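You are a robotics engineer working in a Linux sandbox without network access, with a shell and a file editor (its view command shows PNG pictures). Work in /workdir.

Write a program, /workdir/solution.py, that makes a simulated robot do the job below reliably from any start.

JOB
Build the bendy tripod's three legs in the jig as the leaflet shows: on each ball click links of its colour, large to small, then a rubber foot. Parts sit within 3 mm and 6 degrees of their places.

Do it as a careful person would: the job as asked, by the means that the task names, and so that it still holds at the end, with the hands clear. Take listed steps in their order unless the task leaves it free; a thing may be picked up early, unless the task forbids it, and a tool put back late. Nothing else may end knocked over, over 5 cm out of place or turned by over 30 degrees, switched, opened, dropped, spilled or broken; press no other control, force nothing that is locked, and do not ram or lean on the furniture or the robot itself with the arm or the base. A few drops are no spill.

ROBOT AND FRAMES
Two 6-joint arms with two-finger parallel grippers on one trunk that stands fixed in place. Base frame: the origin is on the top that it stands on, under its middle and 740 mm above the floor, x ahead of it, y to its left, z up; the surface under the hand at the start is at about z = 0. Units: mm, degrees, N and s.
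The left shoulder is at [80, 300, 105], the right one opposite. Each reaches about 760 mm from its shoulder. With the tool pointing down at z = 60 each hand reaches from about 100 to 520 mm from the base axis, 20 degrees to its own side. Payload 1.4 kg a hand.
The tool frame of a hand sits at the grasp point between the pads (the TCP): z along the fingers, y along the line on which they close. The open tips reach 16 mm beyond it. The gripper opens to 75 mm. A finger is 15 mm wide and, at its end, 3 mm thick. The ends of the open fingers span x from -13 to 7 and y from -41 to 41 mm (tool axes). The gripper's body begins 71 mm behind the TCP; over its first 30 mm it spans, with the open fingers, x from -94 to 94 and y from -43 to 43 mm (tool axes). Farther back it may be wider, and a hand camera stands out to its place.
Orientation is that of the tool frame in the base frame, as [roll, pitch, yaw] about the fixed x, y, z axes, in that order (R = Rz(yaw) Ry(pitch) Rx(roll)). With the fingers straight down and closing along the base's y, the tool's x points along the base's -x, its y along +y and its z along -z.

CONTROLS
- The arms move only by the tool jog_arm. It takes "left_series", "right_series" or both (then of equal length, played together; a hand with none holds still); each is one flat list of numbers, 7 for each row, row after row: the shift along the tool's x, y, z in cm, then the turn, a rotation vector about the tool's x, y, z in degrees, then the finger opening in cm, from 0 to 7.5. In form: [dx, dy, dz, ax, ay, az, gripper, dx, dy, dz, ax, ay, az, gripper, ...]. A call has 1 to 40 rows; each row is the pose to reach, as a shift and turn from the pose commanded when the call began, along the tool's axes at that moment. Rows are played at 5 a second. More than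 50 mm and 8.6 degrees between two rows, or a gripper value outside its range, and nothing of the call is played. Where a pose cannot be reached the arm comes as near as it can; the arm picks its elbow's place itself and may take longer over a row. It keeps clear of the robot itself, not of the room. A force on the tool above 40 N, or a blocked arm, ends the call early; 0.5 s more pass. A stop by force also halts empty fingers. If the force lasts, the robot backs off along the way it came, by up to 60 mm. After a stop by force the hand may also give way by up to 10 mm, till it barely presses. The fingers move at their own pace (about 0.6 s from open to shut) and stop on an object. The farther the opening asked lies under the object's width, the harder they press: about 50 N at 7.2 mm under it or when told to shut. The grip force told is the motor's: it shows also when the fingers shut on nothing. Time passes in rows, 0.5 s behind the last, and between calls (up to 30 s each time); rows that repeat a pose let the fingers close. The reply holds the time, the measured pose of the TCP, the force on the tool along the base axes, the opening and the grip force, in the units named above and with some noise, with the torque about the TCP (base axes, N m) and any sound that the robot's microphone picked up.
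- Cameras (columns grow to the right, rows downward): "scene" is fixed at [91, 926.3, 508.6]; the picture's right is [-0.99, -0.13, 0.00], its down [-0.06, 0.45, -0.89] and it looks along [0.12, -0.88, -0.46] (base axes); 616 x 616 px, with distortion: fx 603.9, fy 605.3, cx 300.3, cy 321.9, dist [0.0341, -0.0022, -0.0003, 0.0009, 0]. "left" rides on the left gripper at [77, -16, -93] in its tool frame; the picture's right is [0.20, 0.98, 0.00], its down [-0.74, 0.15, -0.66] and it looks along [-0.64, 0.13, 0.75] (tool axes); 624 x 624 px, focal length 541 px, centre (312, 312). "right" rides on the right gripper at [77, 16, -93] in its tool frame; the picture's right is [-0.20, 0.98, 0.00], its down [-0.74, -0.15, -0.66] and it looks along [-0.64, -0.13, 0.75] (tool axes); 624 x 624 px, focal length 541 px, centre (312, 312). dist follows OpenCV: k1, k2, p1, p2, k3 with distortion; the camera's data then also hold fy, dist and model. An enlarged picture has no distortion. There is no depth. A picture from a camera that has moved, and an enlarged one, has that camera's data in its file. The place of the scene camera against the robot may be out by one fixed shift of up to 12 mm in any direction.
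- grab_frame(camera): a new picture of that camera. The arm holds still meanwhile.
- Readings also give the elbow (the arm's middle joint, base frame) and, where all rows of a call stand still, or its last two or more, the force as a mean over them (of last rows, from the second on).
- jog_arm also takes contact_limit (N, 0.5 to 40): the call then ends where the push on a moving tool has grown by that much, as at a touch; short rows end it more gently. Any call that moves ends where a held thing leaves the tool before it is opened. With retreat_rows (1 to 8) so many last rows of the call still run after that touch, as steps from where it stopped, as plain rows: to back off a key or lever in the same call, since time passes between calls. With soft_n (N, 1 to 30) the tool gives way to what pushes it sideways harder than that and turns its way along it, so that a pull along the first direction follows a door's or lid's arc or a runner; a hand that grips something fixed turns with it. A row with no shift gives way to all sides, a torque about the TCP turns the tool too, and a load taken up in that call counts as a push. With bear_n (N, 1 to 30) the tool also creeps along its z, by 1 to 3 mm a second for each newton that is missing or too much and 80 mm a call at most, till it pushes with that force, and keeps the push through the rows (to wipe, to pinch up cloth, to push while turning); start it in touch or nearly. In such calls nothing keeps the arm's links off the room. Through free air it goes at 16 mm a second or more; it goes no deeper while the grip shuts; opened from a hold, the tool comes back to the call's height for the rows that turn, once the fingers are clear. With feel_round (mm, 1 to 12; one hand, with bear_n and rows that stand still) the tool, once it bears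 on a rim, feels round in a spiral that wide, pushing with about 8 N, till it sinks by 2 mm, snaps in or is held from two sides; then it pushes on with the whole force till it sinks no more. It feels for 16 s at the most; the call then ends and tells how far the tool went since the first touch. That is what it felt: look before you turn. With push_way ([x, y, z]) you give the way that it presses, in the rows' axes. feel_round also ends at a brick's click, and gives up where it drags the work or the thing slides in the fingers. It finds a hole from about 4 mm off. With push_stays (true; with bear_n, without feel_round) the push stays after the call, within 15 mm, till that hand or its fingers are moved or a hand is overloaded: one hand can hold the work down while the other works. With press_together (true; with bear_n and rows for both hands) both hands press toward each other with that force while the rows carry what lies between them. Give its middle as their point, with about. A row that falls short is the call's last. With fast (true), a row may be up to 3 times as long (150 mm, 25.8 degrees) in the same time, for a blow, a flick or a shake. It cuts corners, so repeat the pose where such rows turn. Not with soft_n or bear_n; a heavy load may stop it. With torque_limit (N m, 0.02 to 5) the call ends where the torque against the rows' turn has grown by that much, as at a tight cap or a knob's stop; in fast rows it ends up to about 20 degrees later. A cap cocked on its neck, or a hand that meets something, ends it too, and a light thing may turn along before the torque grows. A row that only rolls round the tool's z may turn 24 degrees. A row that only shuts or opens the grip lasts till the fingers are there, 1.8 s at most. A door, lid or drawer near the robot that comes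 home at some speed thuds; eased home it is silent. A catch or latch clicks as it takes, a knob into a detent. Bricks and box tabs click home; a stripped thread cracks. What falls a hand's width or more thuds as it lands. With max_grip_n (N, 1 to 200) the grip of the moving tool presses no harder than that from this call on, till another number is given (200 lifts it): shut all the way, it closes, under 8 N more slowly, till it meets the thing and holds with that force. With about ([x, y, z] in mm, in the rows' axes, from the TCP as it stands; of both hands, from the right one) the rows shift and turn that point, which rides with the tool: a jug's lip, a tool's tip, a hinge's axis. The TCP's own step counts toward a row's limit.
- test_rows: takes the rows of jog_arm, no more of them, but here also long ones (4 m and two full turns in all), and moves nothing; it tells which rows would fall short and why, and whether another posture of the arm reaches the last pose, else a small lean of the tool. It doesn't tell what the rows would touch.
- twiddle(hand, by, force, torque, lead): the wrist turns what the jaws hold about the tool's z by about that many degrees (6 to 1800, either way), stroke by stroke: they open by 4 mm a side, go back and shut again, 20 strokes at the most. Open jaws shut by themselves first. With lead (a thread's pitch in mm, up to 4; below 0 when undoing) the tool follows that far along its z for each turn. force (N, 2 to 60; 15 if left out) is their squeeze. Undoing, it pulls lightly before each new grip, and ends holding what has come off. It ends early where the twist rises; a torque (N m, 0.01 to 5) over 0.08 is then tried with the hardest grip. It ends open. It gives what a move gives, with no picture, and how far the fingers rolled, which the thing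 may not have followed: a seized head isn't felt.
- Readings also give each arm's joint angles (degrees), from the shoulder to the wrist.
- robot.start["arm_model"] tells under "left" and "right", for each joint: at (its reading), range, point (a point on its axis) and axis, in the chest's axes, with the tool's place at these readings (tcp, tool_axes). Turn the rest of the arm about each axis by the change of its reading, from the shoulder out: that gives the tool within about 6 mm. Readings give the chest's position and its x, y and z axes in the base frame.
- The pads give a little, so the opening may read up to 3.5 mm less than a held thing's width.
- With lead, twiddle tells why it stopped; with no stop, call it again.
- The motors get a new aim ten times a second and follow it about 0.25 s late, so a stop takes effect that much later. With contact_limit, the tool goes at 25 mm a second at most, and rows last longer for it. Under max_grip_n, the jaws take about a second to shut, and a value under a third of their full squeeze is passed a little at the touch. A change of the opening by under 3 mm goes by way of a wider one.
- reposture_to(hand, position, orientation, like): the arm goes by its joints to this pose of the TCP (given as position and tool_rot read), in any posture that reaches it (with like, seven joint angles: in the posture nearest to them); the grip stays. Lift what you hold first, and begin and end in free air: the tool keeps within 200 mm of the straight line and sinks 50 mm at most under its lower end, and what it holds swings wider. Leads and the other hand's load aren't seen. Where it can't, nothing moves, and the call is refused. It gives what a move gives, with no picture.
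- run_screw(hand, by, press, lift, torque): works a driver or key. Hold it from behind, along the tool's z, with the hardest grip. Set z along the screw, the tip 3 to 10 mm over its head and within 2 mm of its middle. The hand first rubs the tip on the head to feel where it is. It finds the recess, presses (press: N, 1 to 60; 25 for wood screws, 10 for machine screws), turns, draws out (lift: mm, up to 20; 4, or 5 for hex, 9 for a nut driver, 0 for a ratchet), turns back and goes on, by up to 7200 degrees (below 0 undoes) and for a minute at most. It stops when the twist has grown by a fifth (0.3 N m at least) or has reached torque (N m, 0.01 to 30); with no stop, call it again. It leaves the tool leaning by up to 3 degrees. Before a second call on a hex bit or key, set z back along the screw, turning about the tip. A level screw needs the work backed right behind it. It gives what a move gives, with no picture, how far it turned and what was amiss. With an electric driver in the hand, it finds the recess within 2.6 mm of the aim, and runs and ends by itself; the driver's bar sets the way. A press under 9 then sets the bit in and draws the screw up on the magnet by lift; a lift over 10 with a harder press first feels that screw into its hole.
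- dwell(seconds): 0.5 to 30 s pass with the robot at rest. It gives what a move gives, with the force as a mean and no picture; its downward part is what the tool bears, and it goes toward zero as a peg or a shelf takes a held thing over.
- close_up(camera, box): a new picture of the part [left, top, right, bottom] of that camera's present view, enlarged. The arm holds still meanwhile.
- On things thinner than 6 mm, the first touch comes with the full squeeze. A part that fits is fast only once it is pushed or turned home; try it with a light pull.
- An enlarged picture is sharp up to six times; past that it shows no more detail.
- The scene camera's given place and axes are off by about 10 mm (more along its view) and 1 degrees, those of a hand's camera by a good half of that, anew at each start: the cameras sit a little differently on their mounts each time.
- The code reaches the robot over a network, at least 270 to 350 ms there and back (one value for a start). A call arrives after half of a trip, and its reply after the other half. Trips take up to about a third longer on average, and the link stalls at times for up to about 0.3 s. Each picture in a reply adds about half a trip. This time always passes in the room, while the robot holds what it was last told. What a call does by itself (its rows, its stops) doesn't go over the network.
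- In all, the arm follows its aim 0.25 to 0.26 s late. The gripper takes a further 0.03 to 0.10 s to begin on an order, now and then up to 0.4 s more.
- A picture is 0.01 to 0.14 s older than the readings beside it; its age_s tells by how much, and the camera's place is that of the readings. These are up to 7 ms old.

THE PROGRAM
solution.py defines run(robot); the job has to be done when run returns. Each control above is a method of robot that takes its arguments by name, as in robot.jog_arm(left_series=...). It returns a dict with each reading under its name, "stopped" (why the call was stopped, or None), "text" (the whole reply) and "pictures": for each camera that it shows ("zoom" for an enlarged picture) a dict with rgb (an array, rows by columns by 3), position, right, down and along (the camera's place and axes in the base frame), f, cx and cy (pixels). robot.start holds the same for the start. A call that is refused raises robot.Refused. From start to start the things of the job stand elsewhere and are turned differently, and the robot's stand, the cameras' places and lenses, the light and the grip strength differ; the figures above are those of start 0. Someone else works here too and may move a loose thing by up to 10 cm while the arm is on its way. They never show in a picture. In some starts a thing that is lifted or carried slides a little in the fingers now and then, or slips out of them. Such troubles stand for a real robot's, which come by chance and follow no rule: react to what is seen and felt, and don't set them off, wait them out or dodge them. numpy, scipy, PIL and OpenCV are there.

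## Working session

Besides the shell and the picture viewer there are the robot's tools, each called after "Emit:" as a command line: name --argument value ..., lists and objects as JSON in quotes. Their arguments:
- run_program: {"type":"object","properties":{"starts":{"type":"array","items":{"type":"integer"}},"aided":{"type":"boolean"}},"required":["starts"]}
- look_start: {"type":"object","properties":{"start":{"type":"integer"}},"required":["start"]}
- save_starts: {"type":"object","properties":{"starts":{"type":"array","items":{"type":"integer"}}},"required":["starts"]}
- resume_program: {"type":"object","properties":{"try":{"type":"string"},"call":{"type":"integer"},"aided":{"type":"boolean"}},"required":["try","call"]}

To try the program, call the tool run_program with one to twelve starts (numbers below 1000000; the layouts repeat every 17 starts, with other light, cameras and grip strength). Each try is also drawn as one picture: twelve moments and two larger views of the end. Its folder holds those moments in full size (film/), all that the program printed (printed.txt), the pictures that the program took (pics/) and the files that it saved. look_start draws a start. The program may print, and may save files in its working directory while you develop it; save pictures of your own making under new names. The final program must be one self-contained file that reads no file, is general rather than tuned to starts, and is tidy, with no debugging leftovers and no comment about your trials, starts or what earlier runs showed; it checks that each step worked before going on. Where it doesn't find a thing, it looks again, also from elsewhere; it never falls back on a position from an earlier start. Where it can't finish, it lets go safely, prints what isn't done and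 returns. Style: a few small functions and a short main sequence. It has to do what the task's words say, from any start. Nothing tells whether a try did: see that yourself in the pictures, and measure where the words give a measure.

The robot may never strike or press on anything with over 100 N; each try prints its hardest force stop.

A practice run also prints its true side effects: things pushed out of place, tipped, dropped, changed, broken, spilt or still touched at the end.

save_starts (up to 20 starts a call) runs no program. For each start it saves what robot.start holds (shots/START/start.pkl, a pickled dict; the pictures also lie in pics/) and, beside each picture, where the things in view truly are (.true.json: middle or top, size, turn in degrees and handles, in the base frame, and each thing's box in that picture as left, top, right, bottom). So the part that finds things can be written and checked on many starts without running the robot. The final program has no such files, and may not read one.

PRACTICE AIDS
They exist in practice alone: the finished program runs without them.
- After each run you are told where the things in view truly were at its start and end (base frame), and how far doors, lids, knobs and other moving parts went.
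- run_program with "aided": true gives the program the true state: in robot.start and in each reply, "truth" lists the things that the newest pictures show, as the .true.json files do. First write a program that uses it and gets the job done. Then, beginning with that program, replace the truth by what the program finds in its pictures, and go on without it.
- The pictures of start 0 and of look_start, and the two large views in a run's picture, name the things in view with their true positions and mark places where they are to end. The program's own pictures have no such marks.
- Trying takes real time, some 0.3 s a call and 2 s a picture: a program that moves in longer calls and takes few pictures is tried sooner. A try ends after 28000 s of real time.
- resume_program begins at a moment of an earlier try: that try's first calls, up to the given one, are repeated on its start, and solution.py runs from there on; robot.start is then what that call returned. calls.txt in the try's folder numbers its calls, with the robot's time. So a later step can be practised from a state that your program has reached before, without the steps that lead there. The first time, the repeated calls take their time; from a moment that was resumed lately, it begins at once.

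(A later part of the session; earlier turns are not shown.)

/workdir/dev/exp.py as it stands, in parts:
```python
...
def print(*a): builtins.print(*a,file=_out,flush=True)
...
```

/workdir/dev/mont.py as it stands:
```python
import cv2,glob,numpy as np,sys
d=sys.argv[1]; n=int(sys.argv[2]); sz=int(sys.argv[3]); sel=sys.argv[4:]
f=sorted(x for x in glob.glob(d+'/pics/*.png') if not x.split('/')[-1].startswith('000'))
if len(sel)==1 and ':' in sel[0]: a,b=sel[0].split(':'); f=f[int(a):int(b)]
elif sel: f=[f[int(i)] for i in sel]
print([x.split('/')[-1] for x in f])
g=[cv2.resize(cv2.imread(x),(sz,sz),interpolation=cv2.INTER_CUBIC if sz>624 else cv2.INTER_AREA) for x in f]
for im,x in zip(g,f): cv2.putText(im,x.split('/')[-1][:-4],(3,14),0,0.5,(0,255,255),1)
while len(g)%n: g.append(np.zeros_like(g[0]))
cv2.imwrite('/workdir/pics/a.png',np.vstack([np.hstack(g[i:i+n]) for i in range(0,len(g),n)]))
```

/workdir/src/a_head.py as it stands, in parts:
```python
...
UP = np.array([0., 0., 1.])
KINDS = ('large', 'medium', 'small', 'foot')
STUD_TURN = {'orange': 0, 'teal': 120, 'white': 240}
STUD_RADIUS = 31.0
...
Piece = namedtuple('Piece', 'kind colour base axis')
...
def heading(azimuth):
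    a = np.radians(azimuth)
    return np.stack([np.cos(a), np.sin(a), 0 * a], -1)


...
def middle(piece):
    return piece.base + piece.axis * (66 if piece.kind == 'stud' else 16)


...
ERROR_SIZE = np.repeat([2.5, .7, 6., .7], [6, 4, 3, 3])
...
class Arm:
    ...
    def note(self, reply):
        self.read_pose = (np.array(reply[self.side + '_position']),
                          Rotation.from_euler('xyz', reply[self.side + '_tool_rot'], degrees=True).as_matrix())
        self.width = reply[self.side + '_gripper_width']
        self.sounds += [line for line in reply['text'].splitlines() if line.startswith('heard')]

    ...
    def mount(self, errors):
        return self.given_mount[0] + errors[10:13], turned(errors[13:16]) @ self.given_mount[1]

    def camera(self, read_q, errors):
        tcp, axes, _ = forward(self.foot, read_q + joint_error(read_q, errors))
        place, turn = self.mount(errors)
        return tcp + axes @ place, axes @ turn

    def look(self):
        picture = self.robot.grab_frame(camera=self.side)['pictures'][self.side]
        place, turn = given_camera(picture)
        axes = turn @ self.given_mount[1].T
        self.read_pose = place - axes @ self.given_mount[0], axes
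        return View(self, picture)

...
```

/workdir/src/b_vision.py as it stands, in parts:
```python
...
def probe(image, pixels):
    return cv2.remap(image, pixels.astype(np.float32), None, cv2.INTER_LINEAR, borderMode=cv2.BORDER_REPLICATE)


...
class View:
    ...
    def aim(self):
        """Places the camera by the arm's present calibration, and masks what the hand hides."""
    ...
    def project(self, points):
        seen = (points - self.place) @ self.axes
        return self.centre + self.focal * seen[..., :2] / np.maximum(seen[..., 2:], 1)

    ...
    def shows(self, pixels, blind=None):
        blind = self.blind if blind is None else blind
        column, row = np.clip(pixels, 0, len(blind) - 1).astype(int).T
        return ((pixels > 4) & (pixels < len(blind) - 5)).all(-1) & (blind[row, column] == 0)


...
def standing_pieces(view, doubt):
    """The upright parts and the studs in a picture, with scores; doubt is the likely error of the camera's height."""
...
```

Emit:
run_program --starts '[0,3,7,14]' --aided true

```text
start 0: the program ran to its end; ended at 99 s after 60 calls; force stops 0; side effects: none; picture: runs/013_start0/film.png
truly, at the start (base frame, mm): large orange link middle [141.0, 243.0, 27.0], turned -85.0 degrees; small orange link middle [395.0, 198.0, 22.0], turned -169.0 degrees; rubber foot middle [345.0, 2.0, 15.0], turned -6.0 degrees; large teal link middle [336.0, 95.0, 27.0], turned -75.0 degrees; medium teal link middle [343.0, 305.0, 25.0], turned -42.0 degrees; rubber foot middle [315.0, 417.0, 15.0], turned 89.0 degrees; large white link middle [424.0, 461.0, 27.0], turned -99.0 degrees; medium white link middle [165.0, 89.0, 25.0], turned -67.0 degrees; small white link middle [308.0, -199.0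, 22.0], turned 28.0 degrees; rubber foot middle [170.0, 319.0, 15.0], turned -134.0 degrees; bendy tripod head middle [279.0, 180.0, 46.0], turned -90.0 degrees; leaflet middle [581.0, 99.0, 133.0], turned -93.0 degrees
truly, at the end (base frame, mm): large orange link middle [141.0, 243.0, 27.0], turned -85.0 degrees; medium orange link middle [142.0, 22.0, 25.0], turned 130.0 degrees; small orange link middle [395.0, 198.0, 22.0], turned -169.0 degrees; rubber foot middle [345.0, 2.0, 15.0], turned -6.0 degrees; large teal link middle [336.0, 95.0, 27.0], turned -75.0 degrees; medium teal link middle [343.0, 305.0, 25.0], turned -42.0 degrees; small teal link middle [134.0, -193.0, 22.0], turned -175.0 degrees; rubber foot middle [315.0, 417.0, 15.0], turned 89.0 degrees; large white link middle [424.0, 461.0, 27.0], turned -99.0 degrees; medium white link middle [165.0, 89.0, 25.0], turned -67.0 degrees; small white link middle [308.0, -199.0, 22.0], turned 28.0 degrees; rubber foot middle [170.0, 319.0, 15.0], turned -134.0 degrees; bendy tripod head middle [279.0, 180.0, 46.0], turned -90.0 degrees; dive filter middle [322.0, -745.0, 35.0], turned -90.0 degrees; anti-fog insert middle [360.0, -745.0, 26.0], turned -90.0 degrees; filter block middle [344.0, -745.0, 9.0], turned -90.0 degrees

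start 3: the program ran to its end; ended at 100 s after 60 calls; force stops 0; side effects: none; picture: runs/013_start3/film.png
truly, at the start (base frame, mm): large orange link middle [247.0, 439.0, 27.0], turned -174.0 degrees; medium orange link middle [220.0, -46.0, 25.0], turned -68.0 degrees; small orange link middle [245.0, 242.0, 22.0], turned 49.0 degrees; rubber foot middle [453.0, -78.0, 15.0], turned 58.0 degrees; medium teal link middle [113.0, 446.0, 25.0], turned 164.0 degrees; small teal link middle [313.0, 26.0, 22.0], turned 98.0 degrees; rubber foot middle [147.0, 396.0, 15.0], turned 23.0 degrees; large white link middle [351.0, 208.0, 27.0], turned -73.0 degrees; medium white link middle [123.0, 20.0, 25.0], turned -2.0 degrees; small white link middle [347.0, 80.0, 22.0], turned -66.0 degrees; rubber foot middle [176.0, 286.0, 15.0], turned -51.0 degrees; leaflet middle [538.0, 216.0, 133.0], turned -85.0 degrees; bendy tripod head middle [229.0, 130.0, 46.0], turned -90.0 degrees
truly, at the end (base frame, mm): large orange link middle [247.0, 439.0, 27.0], turned -174.0 degrees; medium orange link middle [220.0, -46.0, 25.0], turned -68.0 degrees; small orange link middle [245.0, 242.0, 22.0], turned 49.0 degrees; rubber foot middle [453.0, -78.0, 15.0], turned 58.0 degrees; large teal link middle [321.0, -128.0, 27.0], turned 41.0 degrees; medium teal link middle [113.0, 446.0, 25.0], turned 164.0 degrees; small teal link middle [313.0, 26.0, 22.0], turned 98.0 degrees; rubber foot middle [147.0, 396.0, 15.0], turned 23.0 degrees; large white link middle [351.0, 208.0, 27.0], turned -73.0 degrees; medium white link middle [123.0, 20.0, 25.0], turned -2.0 degrees; small white link middle [347.0, 80.0, 22.0], turned -66.0 degrees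; rubber foot middle [176.0, 286.0, 15.0], turned -51.0 degrees; bendy tripod head middle [229.0, 130.0, 46.0], turned -90.0 degrees; leaflet middle [538.0, 216.0, 133.0], turned -85.0 degrees; dive filter middle [272.0, -795.0, 35.0], turned -90.0 degrees

start 7: the program ran to its end; ended at 101 s after 60 calls; force stops 0; side effects: none; picture: runs/013_start7/film.png
truly, at the start (base frame, mm): large orange link middle [375.0, 278.0, 27.0], turned -132.0 degrees; medium orange link middle [248.0, -226.0, 25.0], turned 143.0 degrees; small orange link middle [354.0, 83.0, 22.0], turned -119.0 degrees; rubber foot middle [268.0, -166.0, 15.0], turned 64.0 degrees; large teal link middle [461.0, -201.0, 27.0], turned 105.0 degrees; small teal link middle [364.0, -19.0, 22.0], turned -65.0 degrees; rubber foot middle [163.0, 188.0, 15.0], turned -89.0 degrees; large white link middle [176.0, 25.0, 27.0], turned 40.0 degrees; medium white link middle [459.0, -335.0, 25.0], turned -20.0 degrees; small white link middle [356.0, -202.0, 22.0], turned 173.0 degrees; rubber foot middle [242.0, 86.0, 15.0], turned 19.0 degrees; leaflet middle [572.0, 80.0, 133.0], turned -89.0 degrees; bendy tripod head middle [279.0, -20.0, 46.0], turned -90.0 degrees
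truly, at the end (base frame, mm): large orange link middle [375.0, 278.0, 27.0], turned -132.0 degrees; medium orange link middle [248.0, -226.0, 25.0], turned 143.0 degrees; rubber foot middle [268.0, -166.0, 15.0], turned 64.0 degrees; large teal link middle [461.0, -201.0, 27.0], turned 105.0 degrees; medium teal link middle [219.0, 207.0, 25.0], turned 57.0 degrees; small teal link middle [364.0, -19.0, 22.0], turned -65.0 degrees; rubber foot middle [163.0, 188.0, 15.0], turned -89.0 degrees; large white link middle [176.0, 25.0, 27.0], turned 40.0 degrees; medium white link middle [459.0, -335.0, 25.0], turned -20.0 degrees; small white link middle [356.0, -202.0, 22.0], turned 173.0 degrees; rubber foot middle [242.0, 86.0, 15.0], turned 19.0 degrees; bendy tripod head middle [279.0, -20.0, 46.0], turned -90.0 degrees

start 14: the program ran to its end; ended at 98 s after 60 calls; force stops 0; side effects: none; picture: runs/013_start14/film.png
truly, at the start (base frame, mm): medium orange link middle [185.0, 216.0, 25.0], turned 92.0 degrees; small orange link middle [292.0, 532.0, 22.0], turned 0.0 degrees; rubber foot middle [133.0, 42.0, 15.0], turned 149.0 degrees; large teal link middle [340.0, 3.0, 27.0], turned -124.0 degrees; medium teal link middle [294.0, 367.0, 25.0], turned 103.0 degrees; small teal link middle [424.0, 54.0, 22.0], turned -103.0 degrees; rubber foot middle [365.0, 285.0, 15.0], turned -93.0 degrees; large white link middle [307.0, 484.0, 27.0], turned 174.0 degrees; medium white link middle [411.0, 211.0, 25.0], turned -30.0 degrees; small white link middle [197.0, -54.0, 22.0], turned -49.0 degrees; rubber foot middle [148.0, 104.0, 15.0], turned 29.0 degrees; leaflet middle [588.0, 197.0, 133.0], turned -94.0 degrees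; bendy tripod head middle [279.0, 130.0, 46.0], turned -90.0 degrees
truly, at the end (base frame, mm): medium orange link middle [185.0, 216.0, 25.0], turned 92.0 degrees; small orange link middle [292.0, 532.0, 22.0], turned 0.0 degrees; rubber foot middle [133.0, 42.0, 15.0], turned 149.0 degrees; large teal link middle [340.0, 3.0, 27.0], turned -124.0 degrees; medium teal link middle [294.0, 367.0, 25.0], turned 103.0 degrees; small teal link middle [424.0, 54.0, 22.0], turned -103.0 degrees; rubber foot middle [365.0, 285.0, 15.0], turned -93.0 degrees; large white link middle [307.0, 484.0, 27.0], turned 174.0 degrees; medium white link middle [411.0, 211.0, 25.0], turned -30.0 degrees; small white link middle [197.0, -54.0, 22.0], turned -49.0 degrees; rubber foot middle [148.0, 104.0, 15.0], turned 29.0 degrees; bendy tripod head middle [279.0, 130.0, 46.0], turned -90.0 degrees; dive filter middle [322.0, -795.0, 35.0], turned -90.0 degrees
```

```bash
cd /workdir && python3 dev/mont.py runs/012_start15 7 250 0:26 >/dev/null; ls runs/012_start15/pics | head -12
```

```text
000_left.json
000_left.png
000_right.json
000_right.png
000_scene.json
000_scene.png
008_left.json
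008_left.png
010_left.json
010_left.png
013_left.json
013_left.png
```

View /workdir/pics/a.png

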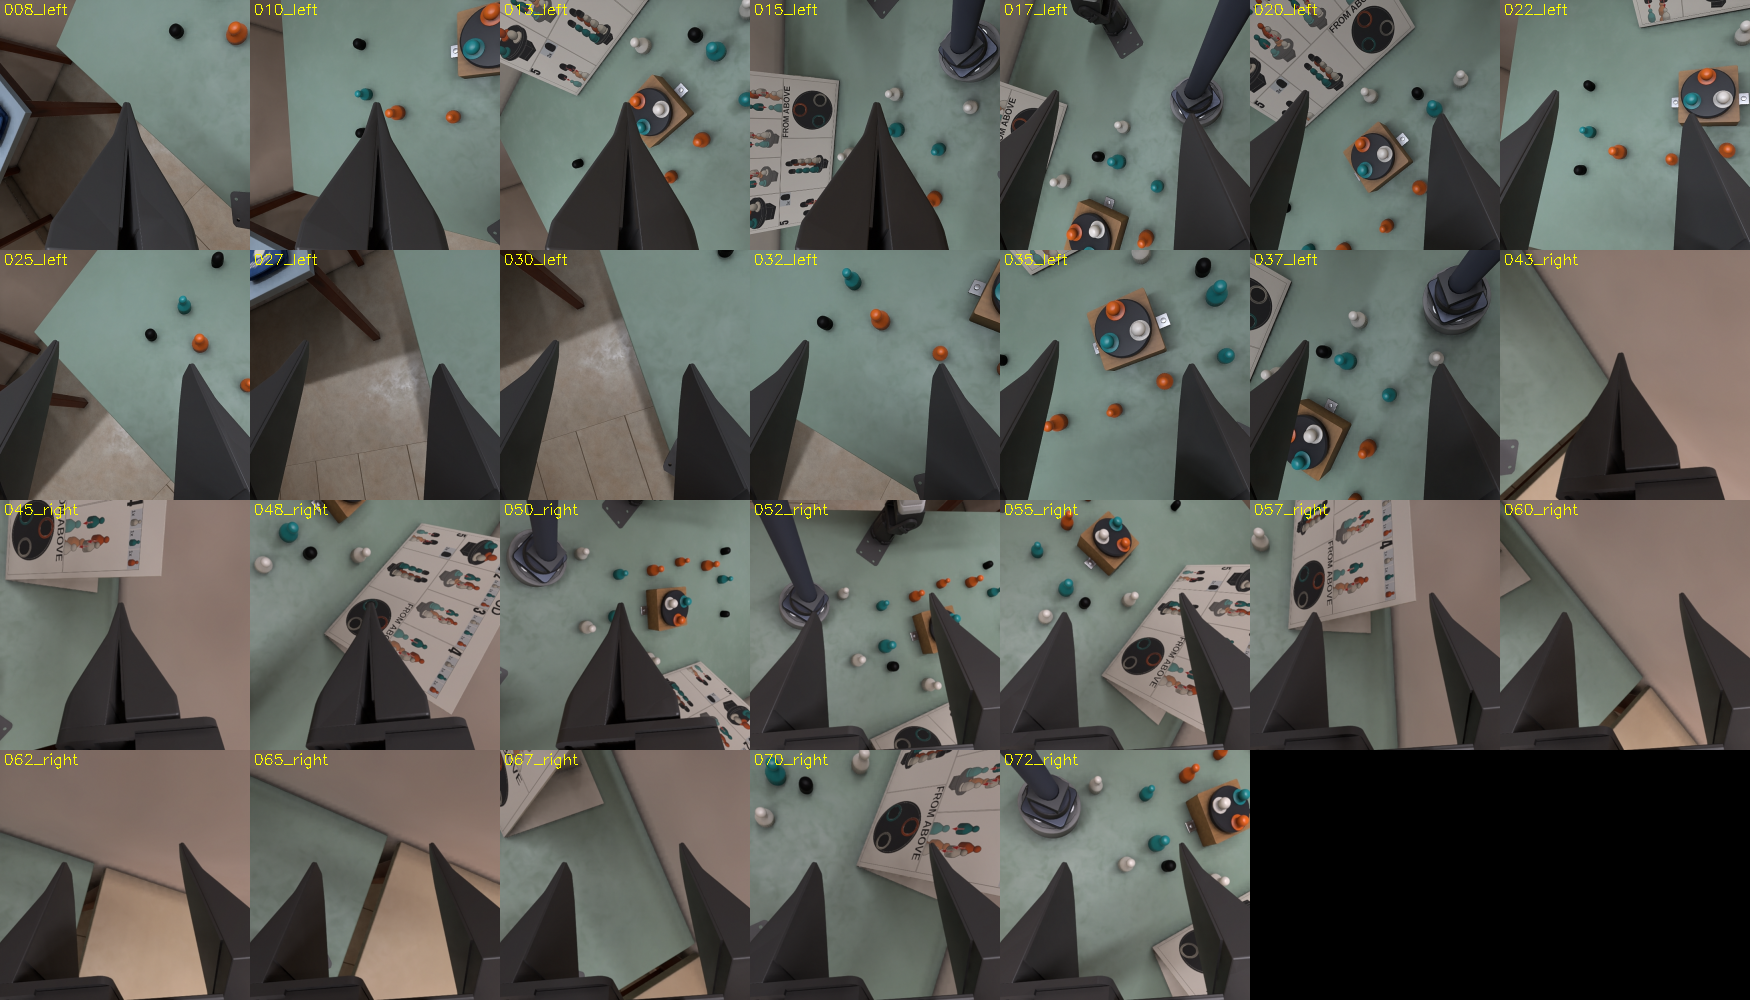

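```bash
cd /workdir && cat > src/c_bench.py <<'E'
# ---------------------------------------------------------------- what stands on the table

Sighting = namedtuple('Sighting', 'arm read_q seen')
CELL, MAP_CORNER, MAP_SIZE = 4., np.array([-100., -700., 0.]), (225, 350)
MAP_POINTS = MAP_CORNER + CELL * np.stack([*np.indices(MAP_SIZE), np.zeros(MAP_SIZE)], -1)


def sighting(view, piece):
    return Sighting(view.arm, view.read_q, (middle(piece) - view.place) @ view.axes)


def calibrate(arms, marks):
    """Finds the arms' errors and the landmarks' places that best explain all sightings of them.

    marks is a list of (piece, sightings); returns the pieces at their adjusted places.
    """
    size = len(ERROR_SIZE)
    middles = np.array([middle(piece) for piece, _ in marks])
    rows = [[(i, s.read_q, s.seen) for i, (_, sightings) in enumerate(marks) for s in sightings if s.arm is arm]
            for arm in arms]
    rows = [[np.array(column) for column in zip(*row)] for row in rows]

    def misfit(x):
        places = middles + np.pad(x[2 * size:].reshape(-1, 2), ((0, 0), (0, 1)))
        parts = []
        for arm, errors, row in zip(arms, x[:2 * size].reshape(2, size), rows):
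            if row:
                index, read_q, seen = row
                place, axes = arm.camera(read_q, errors)
                expected = np.einsum('ni,nij->nj', places[index] - place, axes)
                ratio = seen[:, 2:] / expected[:, 2:]
                off = np.c_[(expected * ratio - seen)[:, :2] / (.5 + .003 * seen[:, 2:]), (ratio - 1) / .02]
                parts.append(off / (1 + (off ** 2).sum(1, keepdims=True) / 9) ** .3)
            place, axes = arm.mount(errors)
            for tip, direction in arm.fingertips:
                seen = (tip - place) @ axes
                parts.append((seen[:2] - direction * seen[2]) / .25)
            parts.append(errors / ERROR_SIZE)
        return np.concatenate([part.ravel() for part in parts] + [x[2 * size:] / 100])

    x = least_squares(misfit, np.r_[arms[0].errors, arms[1].errors, np.zeros(2 * len(marks))], ftol=1e-4).x
    arms[0].errors, arms[1].errors = x[:2 * size].reshape(2, size)
    return [piece._replace(base=piece.base + [*shift, 0]) for (piece, _), shift in zip(marks, x[2 * size:].reshape(-1, 2))]


def landmarks(views, doubt, gate):
    """Groups what the views show into the job's pieces; returns (piece, sightings) for each one found."""
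    left = [(score, piece, view) for view in views for score, piece in standing_pieces(view.aim(), doubt)]
    wanted = [(kind, colour) for kind in ('stud', *KINDS[:3]) for colour in STUD_TURN] + [('foot', 'black')] * 3
    marks = []
    while True:
        groups = [[b for b in left if b[1][:2] == a[1][:2] and np.hypot(*(a[1].base - b[1].base)[:2]) < gate]
                  for a in left if a[1][:2] in wanted]
        if not groups:
            return marks
        group = max(groups, key=lambda group: sum(score for score, _, _ in group))
        piece = group[0][1]._replace(base=np.median([p.base for _, p, _ in group], 0) * (1, 1, 0), axis=UP)
        marks.append((piece, [sighting(view, seen) for _, seen, view in group]))
        wanted.remove(piece[:2])
        left = [b for b in left if b[1].colour != piece.colour or np.hypot(*(b[1].base - piece.base)[:2]) > gate]


def table_map(views):
    """For each cell of the table's plane: 1 where the table was seen, -1 where only something else, 0 if unseen."""
    points = MAP_POINTS.reshape(-1, 3)
    seen, bare = np.zeros((2, len(points)), bool)
    for view in views:
        pixels = view.project(points)
        shown = view.shows(pixels) & (np.linalg.norm(points - view.place, axis=1) < 900)
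        seen |= shown
        bare |= shown & (probe(view.share['table'], pixels.reshape(*MAP_SIZE, 2)).ravel() > .5)
    return (2. * bare - seen).reshape(MAP_SIZE).astype(np.float32)


def find_leaflet(ground):
    """Middle of the leaflet's lower edge and the azimuth in which it leans back."""
    offsets = CELL * (np.indices((131, 131)) - 65).transpose(1, 2, 0)
    best = -np.inf, None, None
    for azimuth in np.arange(-70., 71., 2.):
        behind, along = offsets @ heading(azimuth)[:2], abs(offsets @ heading(azimuth + 90)[:2])
        pattern = (abs(behind) < 32) * np.where(behind < 0, along < 240, 4. * (along < 240) - 5. * (along < 210))
        score = cv2.filter2D(ground, -1, pattern.astype(np.float32), borderType=cv2.BORDER_CONSTANT)
        cell = np.unravel_index(score.argmax(), score.shape)
        best = max(best, (score[cell], MAP_POINTS[cell], azimuth), key=lambda entry: entry[0])
    return best[1:]


def head_pose(studs):
    """Centre of the head, and the azimuth of its orange stud, from two or three studs."""
    places = np.array([complex(*stud.base[:2]) for stud in studs])
    model = STUD_RADIUS * np.exp(1j * np.radians([STUD_TURN[stud.colour] for stud in studs]))
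    turn = np.angle(((places - places.mean()) * (model - model.mean()).conj()).sum())
    centre = places.mean() - model.mean() * np.exp(1j * turn)
    return np.array([centre.real, centre.imag, 0]), np.degrees(turn)


E
cat > dev/off.py <<'E'
"""offline helpers: load a run's log with pictures"""
import pickle, glob, cv2, numpy as np, types, sys, time
def load(run):
    L, F = pickle.load(open(run + '/log.pkl', 'rb'))
    files = {}
    for f in sorted(glob.glob(run + '/pics/*.png'), key=lambda f: int(f.split('/')[-1].split('_')[0])): files.setdefault(f.split('_')[-1][:-4], []).append(f)
    for n, k, r in L:
        for cam, p in r['pictures'].items():
            if files.get(cam): p['file'] = files[cam].pop(0)
    return L, F
def pic(p):
    p = dict(p); p['rgb'] = cv2.imread(p['file'])[..., ::-1].copy(); return p
def src(*names):
    g = {}
    for n in names: exec(compile(open('/workdir/src/' + n + '.py').read(), n, 'exec'), g)
    return g
def truth(L, upto=None):
    T = {}
    for n, k, r in L[:upto]:
        for t in r.get('truth') or []: T.setdefault((t['name'], tuple(t['centre'])), t)
    return list(T.values())
def views(g, L, upto=None):
    robot = types.SimpleNamespace(start=L[0][2]); arms = [g['Arm'](robot, s) for s in ('left', 'right')]; V = []
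    for n, k, r in L[1:upto]:
        if n == 'grab_frame':
            a = arms[k['camera'] == 'right']; rr = {'pictures': {a.side: pic(r['pictures'][a.side])}}
            robot.grab_frame = lambda camera: rr; V.append(a.look())
        elif 'clock' in r:
            for a in arms: a.note(r)
    return arms, V
def draw(g, v, pieces, gamma=.7, im=None, col=(0, 255, 0)):
    if im is None: im = ((v.image[..., ::-1] / 255) ** gamma * 255).astype(np.uint8).copy()
    for pts, n, _ in g['visible_outlines'](v, pieces):
        for u in v.project(pts): cv2.circle(im, tuple(np.round(u * 16).astype(int)), 10, col, -1, cv2.LINE_AA, 4)
    return im
def mont(ims, n, size=None, out='/workdir/pics/a.png'):
    if size: ims = [cv2.resize(i, (size, size), interpolation=cv2.INTER_AREA) for i in ims]
    ims = list(ims)
    while len(ims) % n: ims.append(np.zeros_like(ims[0]))
    cv2.imwrite(out, np.vstack([np.hstack(ims[i:i + n]) for i in range(0, len(ims), n)]))
np.set_printoptions(precision=1, suppress=True, linewidth=220)
E
cat > dev/t_survey.py <<'E'
import sys; sys.path.insert(0,'/workdir/dev'); from off import *
g=src('a_head','b_vision','c_bench'); maps=[]
for run in sys.argv[1:]:
    L,_=load(run); T=truth(L); t0=time.time(); arms,V=views(g,L)
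    for a in arms:
        a.fingertips=g['find_fingertips']([v for v in V if v.arm is a and v.width<20])+g['find_fingertips']([v for v in V if v.arm is a and v.width>20])
    for doubt,gate in ((20,60),(6,18)):
        M=g['landmarks'](V,doubt,gate); M=[m for m in M if gate<30 or m[0].kind!='foot']; P=g['calibrate'](arms,M)
    out=[]
    for p,(_,s) in zip(P,M):
        c=[np.array(t['centre'][:2]) for t in T if t['name']==g['name'](p)]
        if c: out.append(f"{p.kind[0]}{p.colour[0]}{len(s)}:{min(np.linalg.norm(p.base[:2]-x) for x in c):.1f}")
    ground=g['table_map']([v.aim() for v in V]); lf=g['find_leaflet'](ground); maps.append(((ground+1)*127).astype(np.uint8))
    h=[t for t in T if 'head' in t['name']][0]; l=[t for t in T if 'leaf' in t['name']][0]
    print(run,round(time.time()-t0),'s',len(P),' '.join(out)); studs=[p for p in P if p.kind=='stud']
    print('   head',g['head_pose'](studs),h['centre'],h['yaw'],[len(s) for p,s in M if p.kind=='stud'],'leaf',lf,np.array(l['centre'])-96.5*g['heading'](l['yaw']+90),l['yaw']+90)
    for a in arms: print('   ',a.errors,a.table_tone*100)
cv2.imwrite('pics/a.png',np.hstack(maps))
E
python3 dev/t_survey.py runs/012_start15 runs/013_start*
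```

```text
runs/012_start15 62 s 15 lt11:2.4 fb10:2.7 mo11:4.0 st9:2.8 so8:3.2 mw7:2.1 lo6:4.1 lw7:3.3 fb5:4.8 sw5:3.3 fb4:3.8 mt4:4.0
   head (array([323.7, 145.5,   0. ]), np.float64(-44.623742335050274)) [325.0, 142.0, 46.0] -135.0 [5, 4, 4] leaf (array([432., -32.,   0.]), np.float64(-46.0)) [430.  -32.6 133. ] -46.0
    [-0.3 -0.6 -0.3  0.5  1.4  2.  -0.   0.   0.3 -0.3 -4.8  1.  10.3 -0.1 -0.  -0.2] [-13.8  -4.7 501.2]
    [ 0.6  0.  -0.9  0.1  0.  -2.9  0.  -0.1  0.3  0.   7.2  3.7 -5.   0.3 -0.2 -0.1] [ -7.   -7.6 488.1]
runs/013_start0 62 s 15 fb12:10.7 so8:12.1 mo8:5.8 sw9:12.3 mw9:5.5 mt7:11.9 fb7:12.1 lt7:10.1 st7:10.2 lw5:16.7 fb4:6.7 lo4:4.2
   head (array([278.2, 172.1,   0. ]), np.float64(-1.5777045197907542)) [279.0, 180.0, 46.0] -90.0 [3, 3, 3] leaf (array([476.,  92.,   0.]), np.float64(-4.0)) [484.6 104.1 133. ] -3.0
    [-0.6 -0.2 -0.1 -0.9 -2.2 -1.2  0.1  0.1  0.4 -0.2 -2.3 -2.3 -1.2  0.   0.3 -0.1] [ -9.5  -9.8 484.1]
    [-0.5 -0.2  0.2  2.  -1.5  1.8 -0.1 -0.2  0.5 -0.5  0.6  1.4 -0.4  0.2 -0.1  0.1] [ -9.1  -8.  494.6]
runs/013_start14 62 s 15 st10:24.3 lt9:19.9 fb8:18.2 fb8:21.8 sw9:14.6 fb7:30.7 mt7:32.8 mw7:29.2 mo6:26.5 lo5:32.3 so5:41.5 lw4:39.2
   head (array([298.2, 115.9,   0. ]), np.float64(-2.1649467692500823)) [279.0, 130.0, 46.0] -90.0 [5, 4, 4] leaf (array([512., 172.,   0.]), np.float64(-6.0)) [491.7 203.7 133. ] -4.0
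    [-0.4  1.1 -0.1 -6.4 -4.3  1.2 -0.2 -0.5  0.3  1.4 -7.9  8.1  8.7  0.5  0.3 -0.5] [ -9.1 -12.2 484.8]
    [-2.2 -1.   0.1 -0.2 -1.  -0.8 -0.  -0.   0.2 -0.2  3.5  3.1 -3.5  0.2  0.2  0. ] [ -8.9 -12.3 484.8]
runs/013_start3 65 s 15 mo10:8.8 lt9:16.1 st8:12.3 fb7:21.4 so7:15.1 sw7:14.5 lw7:17.7 mw7:1.8 lo4:23.8 fb3:15.2 fb3:20.3 mt1:22.4
   head (array([235.8, 123.7,   0. ]), np.float64(-3.6783035769106642)) [229.0, 130.0, 46.0] -90.0 [4, 3, 2] leaf (array([452., 188.,   0.]), np.float64(2.0)) [441.9 207.6 133. ] 5.0
    [-3.7 -0.6 -0.2 -3.1  1.3  0.6 -0.1 -0.1  0.1 -0.2 -2.2 -1.3 -5.5  0.2  0.4  0.2] [-10.   -6.  487.5]
    [-3.6 -0.8  1.6  3.9  0.3 -1.  -0.1 -0.2  0.5 -0.1  4.6  3.3 -8.   0.4  0.3  0.2] [-10.4  -7.6 486.3]
runs/013_start7 72 s 15 fb9:5.3 fb9:8.8 mo9:9.3 so8:6.7 lw10:5.6 lo8:4.3 lt8:10.3 mt8:3.5 sw9:10.1 st8:7.9 fb6:3.6 mw6:12.3
   head (array([273. , -22.5,   0. ]), np.float64(-0.7351018352855228)) [279.0, -20.0, 46.0] -90.0 [7, 6, 4] leaf (array([476.,  76.,   0.]), np.float64(0.0)) [475.5  78.3 133. ] 1.0
    [-1.1 -1.2  0.1  0.2  1.9 -1.  -0.1  0.   0.2 -0.2  6.2 -4.8 -4.4 -0.1  0.5 -0. ] [-12.1  -7.6 490. ]
    [-0.6 -1.4  0.8  2.  -0.8  2.  -0.  -0.1  0.5  0.1 -2.1  1.3  7.2  0.  -0.1  0.4] [-10.9  -8.2 486. ]
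```

View /workdir/pics/a.png

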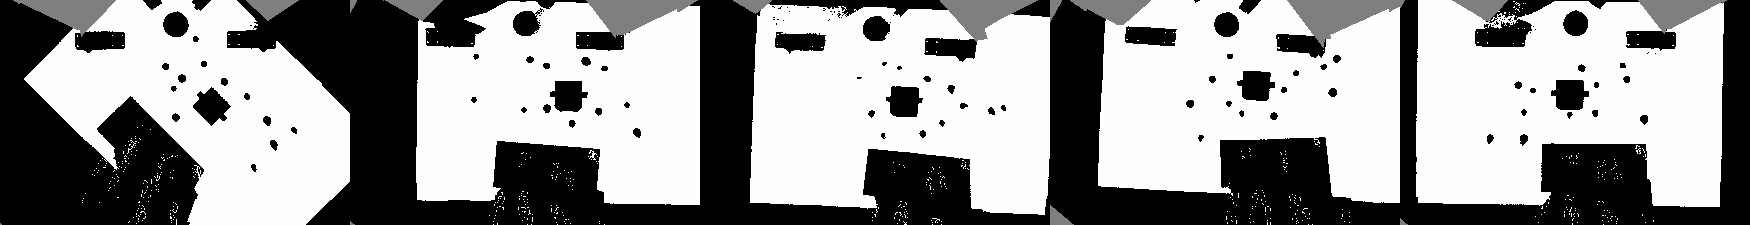

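```bash
cd /workdir && cat > dev/t_pnp.py <<'E'
import sys; sys.path.insert(0,'/workdir/dev'); from off import *
g=src('a_head','b_vision','c_bench'); from scipy.optimize import least_squares as ls
run=sys.argv[1]; L,_=load(run); T=truth(L); arms,V=views(g,L); ims=[]
for v in V:
    if v.arm.side!=sys.argv[2]: continue
    S=g['standing_pieces'](v,20); O=[]
    for sc,p in S:
        c=[np.array([*t['centre'][:2],0.]) for t in T if t['name']==g['name'](p)]
        if c: O.append((g['middle'](p._replace(base=min(c,key=lambda x:np.linalg.norm(x-p.base)))),g['sighting'](v,p).seen,p))
    ims.append(draw(g,v,[p for _,p in S]))
    if len(O)<3: print(v.read_q.round(),[(g['middle'](p)-P).round().tolist() for P,_,p in O]); continue
    P=np.array([o[0] for o in O]); seen=np.array([o[1] for o in O])
    def f(x):
        e=(P-v.place-x[:3])@g['turned'](x[3:])@v.axes; r=seen[:,2:]/e[:,2:]; return np.c_[(e*r-seen)[:,:2]/.7,(r-1)/.015].ravel()
    s=ls(f,np.zeros(6),loss='soft_l1'); Z=g['turned']([0,0,v.read_q[0]])
    print(v.read_q.round(),len(O),'rms',s.fun.std().round(1),'shift',s.x[:3]@Z,'turn',s.x[3:]@Z)
mont(ims[:12],4,400)
E
python3 dev/t_pnp.py runs/013_start14 left
```

```text
[  50.  -37.   93.   78.  -16. -108.] [[-30.0, -41.0, -8.0], [-132.0, 233.0, 10.0]]
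[  10.  -37.   93.   79.  -16. -108.] 4 rms 26.6 shift [ 531.3  311.1 -349.6] turn [-61.1  71.3 -20.6]
[ -30.  -37.   93.   79.  -16. -108.] 5 rms 89.8 shift [ 286.9 -368.1 -123.3] turn [38.1 18.3 21.7]
[ -70.  -37.   93.   79.  -16. -107.] [[35.0, 62.0, -4.0], [20.0, 1.0, -7.0]]
[ -46.  -35.   95.   82.  -42. -106.] 4 rms 42.5 shift [ 403.3 -263.1 -361.2] turn [55.8 49.6 26.9]
[ -12.  -37.   95.   79.  -43. -107.] 5 rms 127.0 shift [ 69.5 -99.9  30.2] turn [ 7.6  4.9 -1.5]
[  30.  -36.   96.   81.  -44. -104.] 4 rms 24.5 shift [ 537.2  100.4 -599.2] turn [ -2.8 116.2  19.8]
[  68.  -36.   95.   81.  -42. -106.] 3 rms 11.4 shift [-347.5 -599.8 -389.3] turn [ 80.5 -20.1 -21.2]
[ 104.  -36.   94.   82.  -44. -104.] [[15.0, -70.0, -7.0]]
[  96.  -40.  110.   81.  -36. -104.] [[2.0, -59.0, 0.0], [109.0, 478.0, 3.0]]
[  49.  -40.  110.   80.  -34. -105.] 4 rms 69.0 shift [ 150.9  378.9 -465.1] turn [-96.  -35.9 -53.2]
[   6.  -40.  110.   80.  -35. -104.] 7 rms 137.1 shift [ 270.4 -219.7   60.1] turn [22.7 30.7  5.3]
[ -39.  -40.  110.   81.  -35. -103.] 3 rms 27.2 shift [-31.6  20.    1.3] turn [-8.3 -7.9 -1.2]
```

View /workdir/pics/a.png

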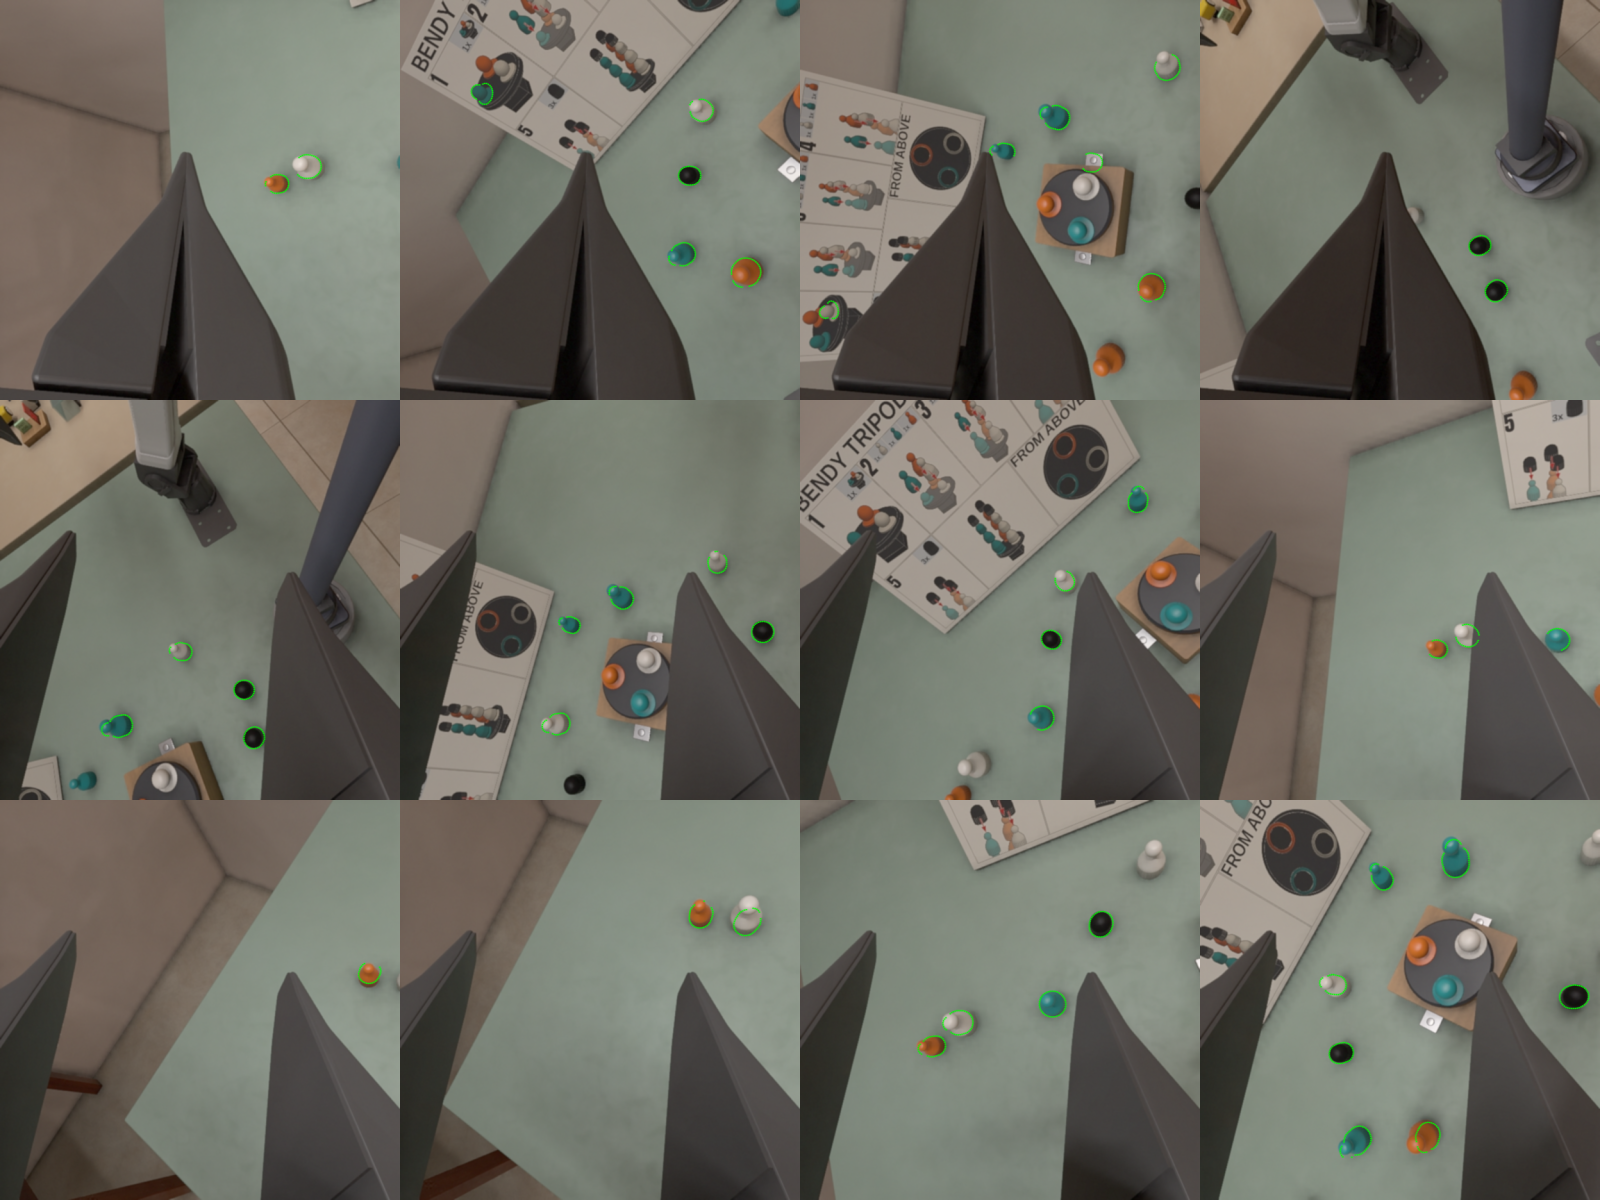

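```bash
cd /workdir && cat > dev/t_pnp.py <<'E'
import sys; sys.path.insert(0,'/workdir/dev'); from off import *
g=src('a_head','b_vision','c_bench'); from scipy.optimize import least_squares as ls
UP=g['UP']; Piece=g['Piece']
def true_pieces(T):
    P=[]
    for t in T:
        w=t['name'].split(); b=np.array([*t['centre'][:2],0.])
        if w[-1]=='link': P.append(Piece(w[0],w[1],b,UP))
        if w[-1]=='foot': P.append(Piece('foot','black',b,UP))
        if w[-1]=='head': P+=[Piece('stud',c,b+31*g['heading'](t['yaw']+90.+a),UP) for c,a in g['STUD_TURN'].items()]
    return P
if __name__=='__main__':
  for run in sys.argv[1:]:
    L,_=load(run); TP=true_pieces(truth(L)); arms,V=views(g,L); out=[]
    for v in V:
        B=[(c,px) for c in ('orange','teal','white','black') for px,r in g['blobs'](v,c) if 7<r<26]
        Mi=np.array([g['middle'](p) for p in TP]); p0,R0=v.place.copy(),v.axes.copy(); best=(-1,None)
        Bp=np.array([b[1] for b in B]).reshape(-1,2); same=np.array([[b[0]==p.colour for b in B] for p in TP])
        if len(B)<3: continue
        for a in np.arange(-10,10.1,1):
            for b in np.arange(-10,10.1,1):
                for c in (-6,-3,0,3,6):
                    v.axes=R0@g['turned']([a,b,c]); d=((v.project(Mi)[:,None]-Bp)**2).sum(-1); s=(np.exp(-d/300)*same).max(1).sum()
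                    if s>best[0]: best=(s,v.axes,d)
        v.axes=best[1]; d=np.where(same,best[2],1e9); I=np.flatnonzero(d.min(1)<900); J=d.argmin(1)[I]
        if len(I)<4: continue
        R1=v.axes
        def f(x): v.place=p0+x[:3]; v.axes=g['turned'](x[3:])@R1; return np.r_[(v.project(Mi[I])-Bp[J]).ravel()/2,x[:3]/15]
        f(ls(f,np.zeros(6),loss='soft_l1').x)
        for it in range(2):
            P=[TP[i] for i in I]; F=g['fit'](v,P,(50,50,50,5,5,5),play=6-3*it)
            a=np.array([p.base for p in P]+[p.base+100*p.axis for p in P]); b=np.array([p.base for p in F.pieces]+[p.base+100*p.axis for p in F.pieces])
            Q=g['Rotation'].align_vectors(a-a.mean(0),b-b.mean(0))[0].as_matrix(); v.place=Q@(v.place-b.mean(0))+a.mean(0); v.axes=Q@v.axes
        Z=g['turned']([0,0,v.read_q[0]])
        print(run[-7:],v.arm.side[0],v.read_q.round(),len(I),np.mean(F.support).round(2),'shift',(v.place-p0)@Z,'turn',g['rotvec_of'](v.axes@R0.T)@Z)
        out.append((v.arm.side,v.read_q,v.place,v.axes,np.array([g['middle'](p) for p in P]),np.mean(F.support)))
    pickle.dump(out,open(run+'/pnp.pkl','wb'))
E
export OMP_NUM_THREADS=1; python3 dev/t_pnp.py runs/013_start14 runs/013_start3 & python3 dev/t_pnp.py runs/013_start0 runs/013_start7 runs/012_start15 >/dev/null; wait
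```

```text
start14 l [  10.  -37.   93.   79.  -16. -108.] 6 0.97 shift [-28.9   8.6   7.1] turn [-2.4 -7.2 -1.2]
start14 l [ -30.  -37.   93.   79.  -16. -108.] 8 0.96 shift [-23.9  -7.3   8.1] turn [-2.6 -7.1  0. ]
start14 l [ -46.  -35.   95.   82.  -42. -106.] 4 0.95 shift [-28.2 -12.6   7. ] turn [-4.4 -7.  -1.6]
start14 l [ -12.  -37.   95.   79.  -43. -107.] 7 0.93 shift [-35.7  -2.3   2.4] turn [-3.  -7.4 -1.8]
start14 l [  30.  -36.   96.   81.  -44. -104.] 7 0.93 shift [-29.3  14.1   3. ] turn [-3.3 -7.6 -1.2]
start14 l [  49.  -40.  110.   80.  -34. -105.] 5 0.95 shift [-25.7  21.7   4.8] turn [-3.8 -8.6 -0.2]
start14 l [   6.  -40.  110.   80.  -35. -104.] 10 0.96 shift [-31.4   5.4   5.2] turn [-3.4 -7.3 -1.2]
start14 l [ -39.  -40.  110.   81.  -35. -103.] 6 0.94 shift [-23.5 -13.3   6.9] turn [-3.8 -6.8 -1. ]
start14 r [ 70. -37.  92.  80.  16. 108.] 14 0.96 shift [-6.3 12.1  4.5] turn [-1.8 -1.3  0.1]
start14 r [ 46. -36.  95.  80.  43. 105.] 11 0.99 shift [-10.7   9.    6.4] turn [-1.6 -1.9  0.2]
start14 r [ 12. -36.  96.  80.  42. 106.] 10 0.96 shift [-11.5   2.2   6.9] turn [-1.1 -1.9  0.3]
start14 r [ 40. -40. 110.  80.  35. 105.] 9 0.93 shift [-7.   6.6  4.8] turn [-1.4 -1.7  0.3]
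_start3 l [   9.  -37.   93.   79.  -16. -108.] 5 0.96 shift [-27.5   2.   11.7] turn [ 1.5 -5.2 -0.2]
_start3 l [ -32.  -37.   93.   79.  -14. -110.] 9 0.98 shift [-20.7  -6.4  13. ] turn [ 1.1 -4.8 -0.2]
_start3 l [ -46.  -36.   95.   81.  -42. -106.] 6 0.92 shift [-21.6  -6.3   6.6] turn [ 0.5 -5.5 -0.2]
_start3 l [ -12.  -36.   95.   80.  -43. -106.] 9 0.9 shift [-23.9   0.8   7.5] turn [ 1.1 -5.1 -0.4]
_start3 l [  29.  -36.   96.   81.  -43. -105.] 5 0.86 shift [-18.5  13.8   9.1] turn [ 0.7 -4.5 -0.4]
_start3 l [  52.  -40.  110.   81.  -36. -103.] 5 0.91 shift [-12.5  18.6   8.9] turn [ 0.4 -4.5 -0.3]
_start3 l [   3.  -40.  110.   79.  -34. -106.] 6 0.94 shift [-22.5   6.5   8. ] turn [ 0.8 -5.2 -0.4]
_start3 l [ -39.  -39.  109.   81.  -35. -104.] 10 0.9 shift [-17.3  -8.4   7.9] turn [ 1.4 -5.  -0.3]
_start3 r [ 29. -37.  93.  79.  16. 108.] 6 0.94 shift [ 4.2 -4.8 -9.1] turn [-0.7  4.2  0.4]
_start3 r [ 69. -37.  94.  79.  17. 107.] 9 0.92 shift [-2.3 -9.  -8.3] turn [-0.8  4.9  0.4]
_start3 r [ 47. -36.  95.  81.  43. 105.] 10 0.9 shift [  2.8 -10.5  -3.1] turn [-0.7  3.8  0.5]
_start3 r [ 10. -35.  94.  84.  44. 102.] 10 0.89 shift [ 8.9 -2.2 -2.8] turn [-0.6  3.9  0.7]
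_start3 r [ -5. -40. 109.  80.  35. 105.] 4 1.0 shift [ 9.4  1.1 -4. ] turn [-0.   3.8  0.3]
_start3 r [ 41. -40. 110.  79.  34. 106.] 7 0.86 shift [ 9.1 -8.2 -2.3] turn [-0.9  4.6  0.4]
```

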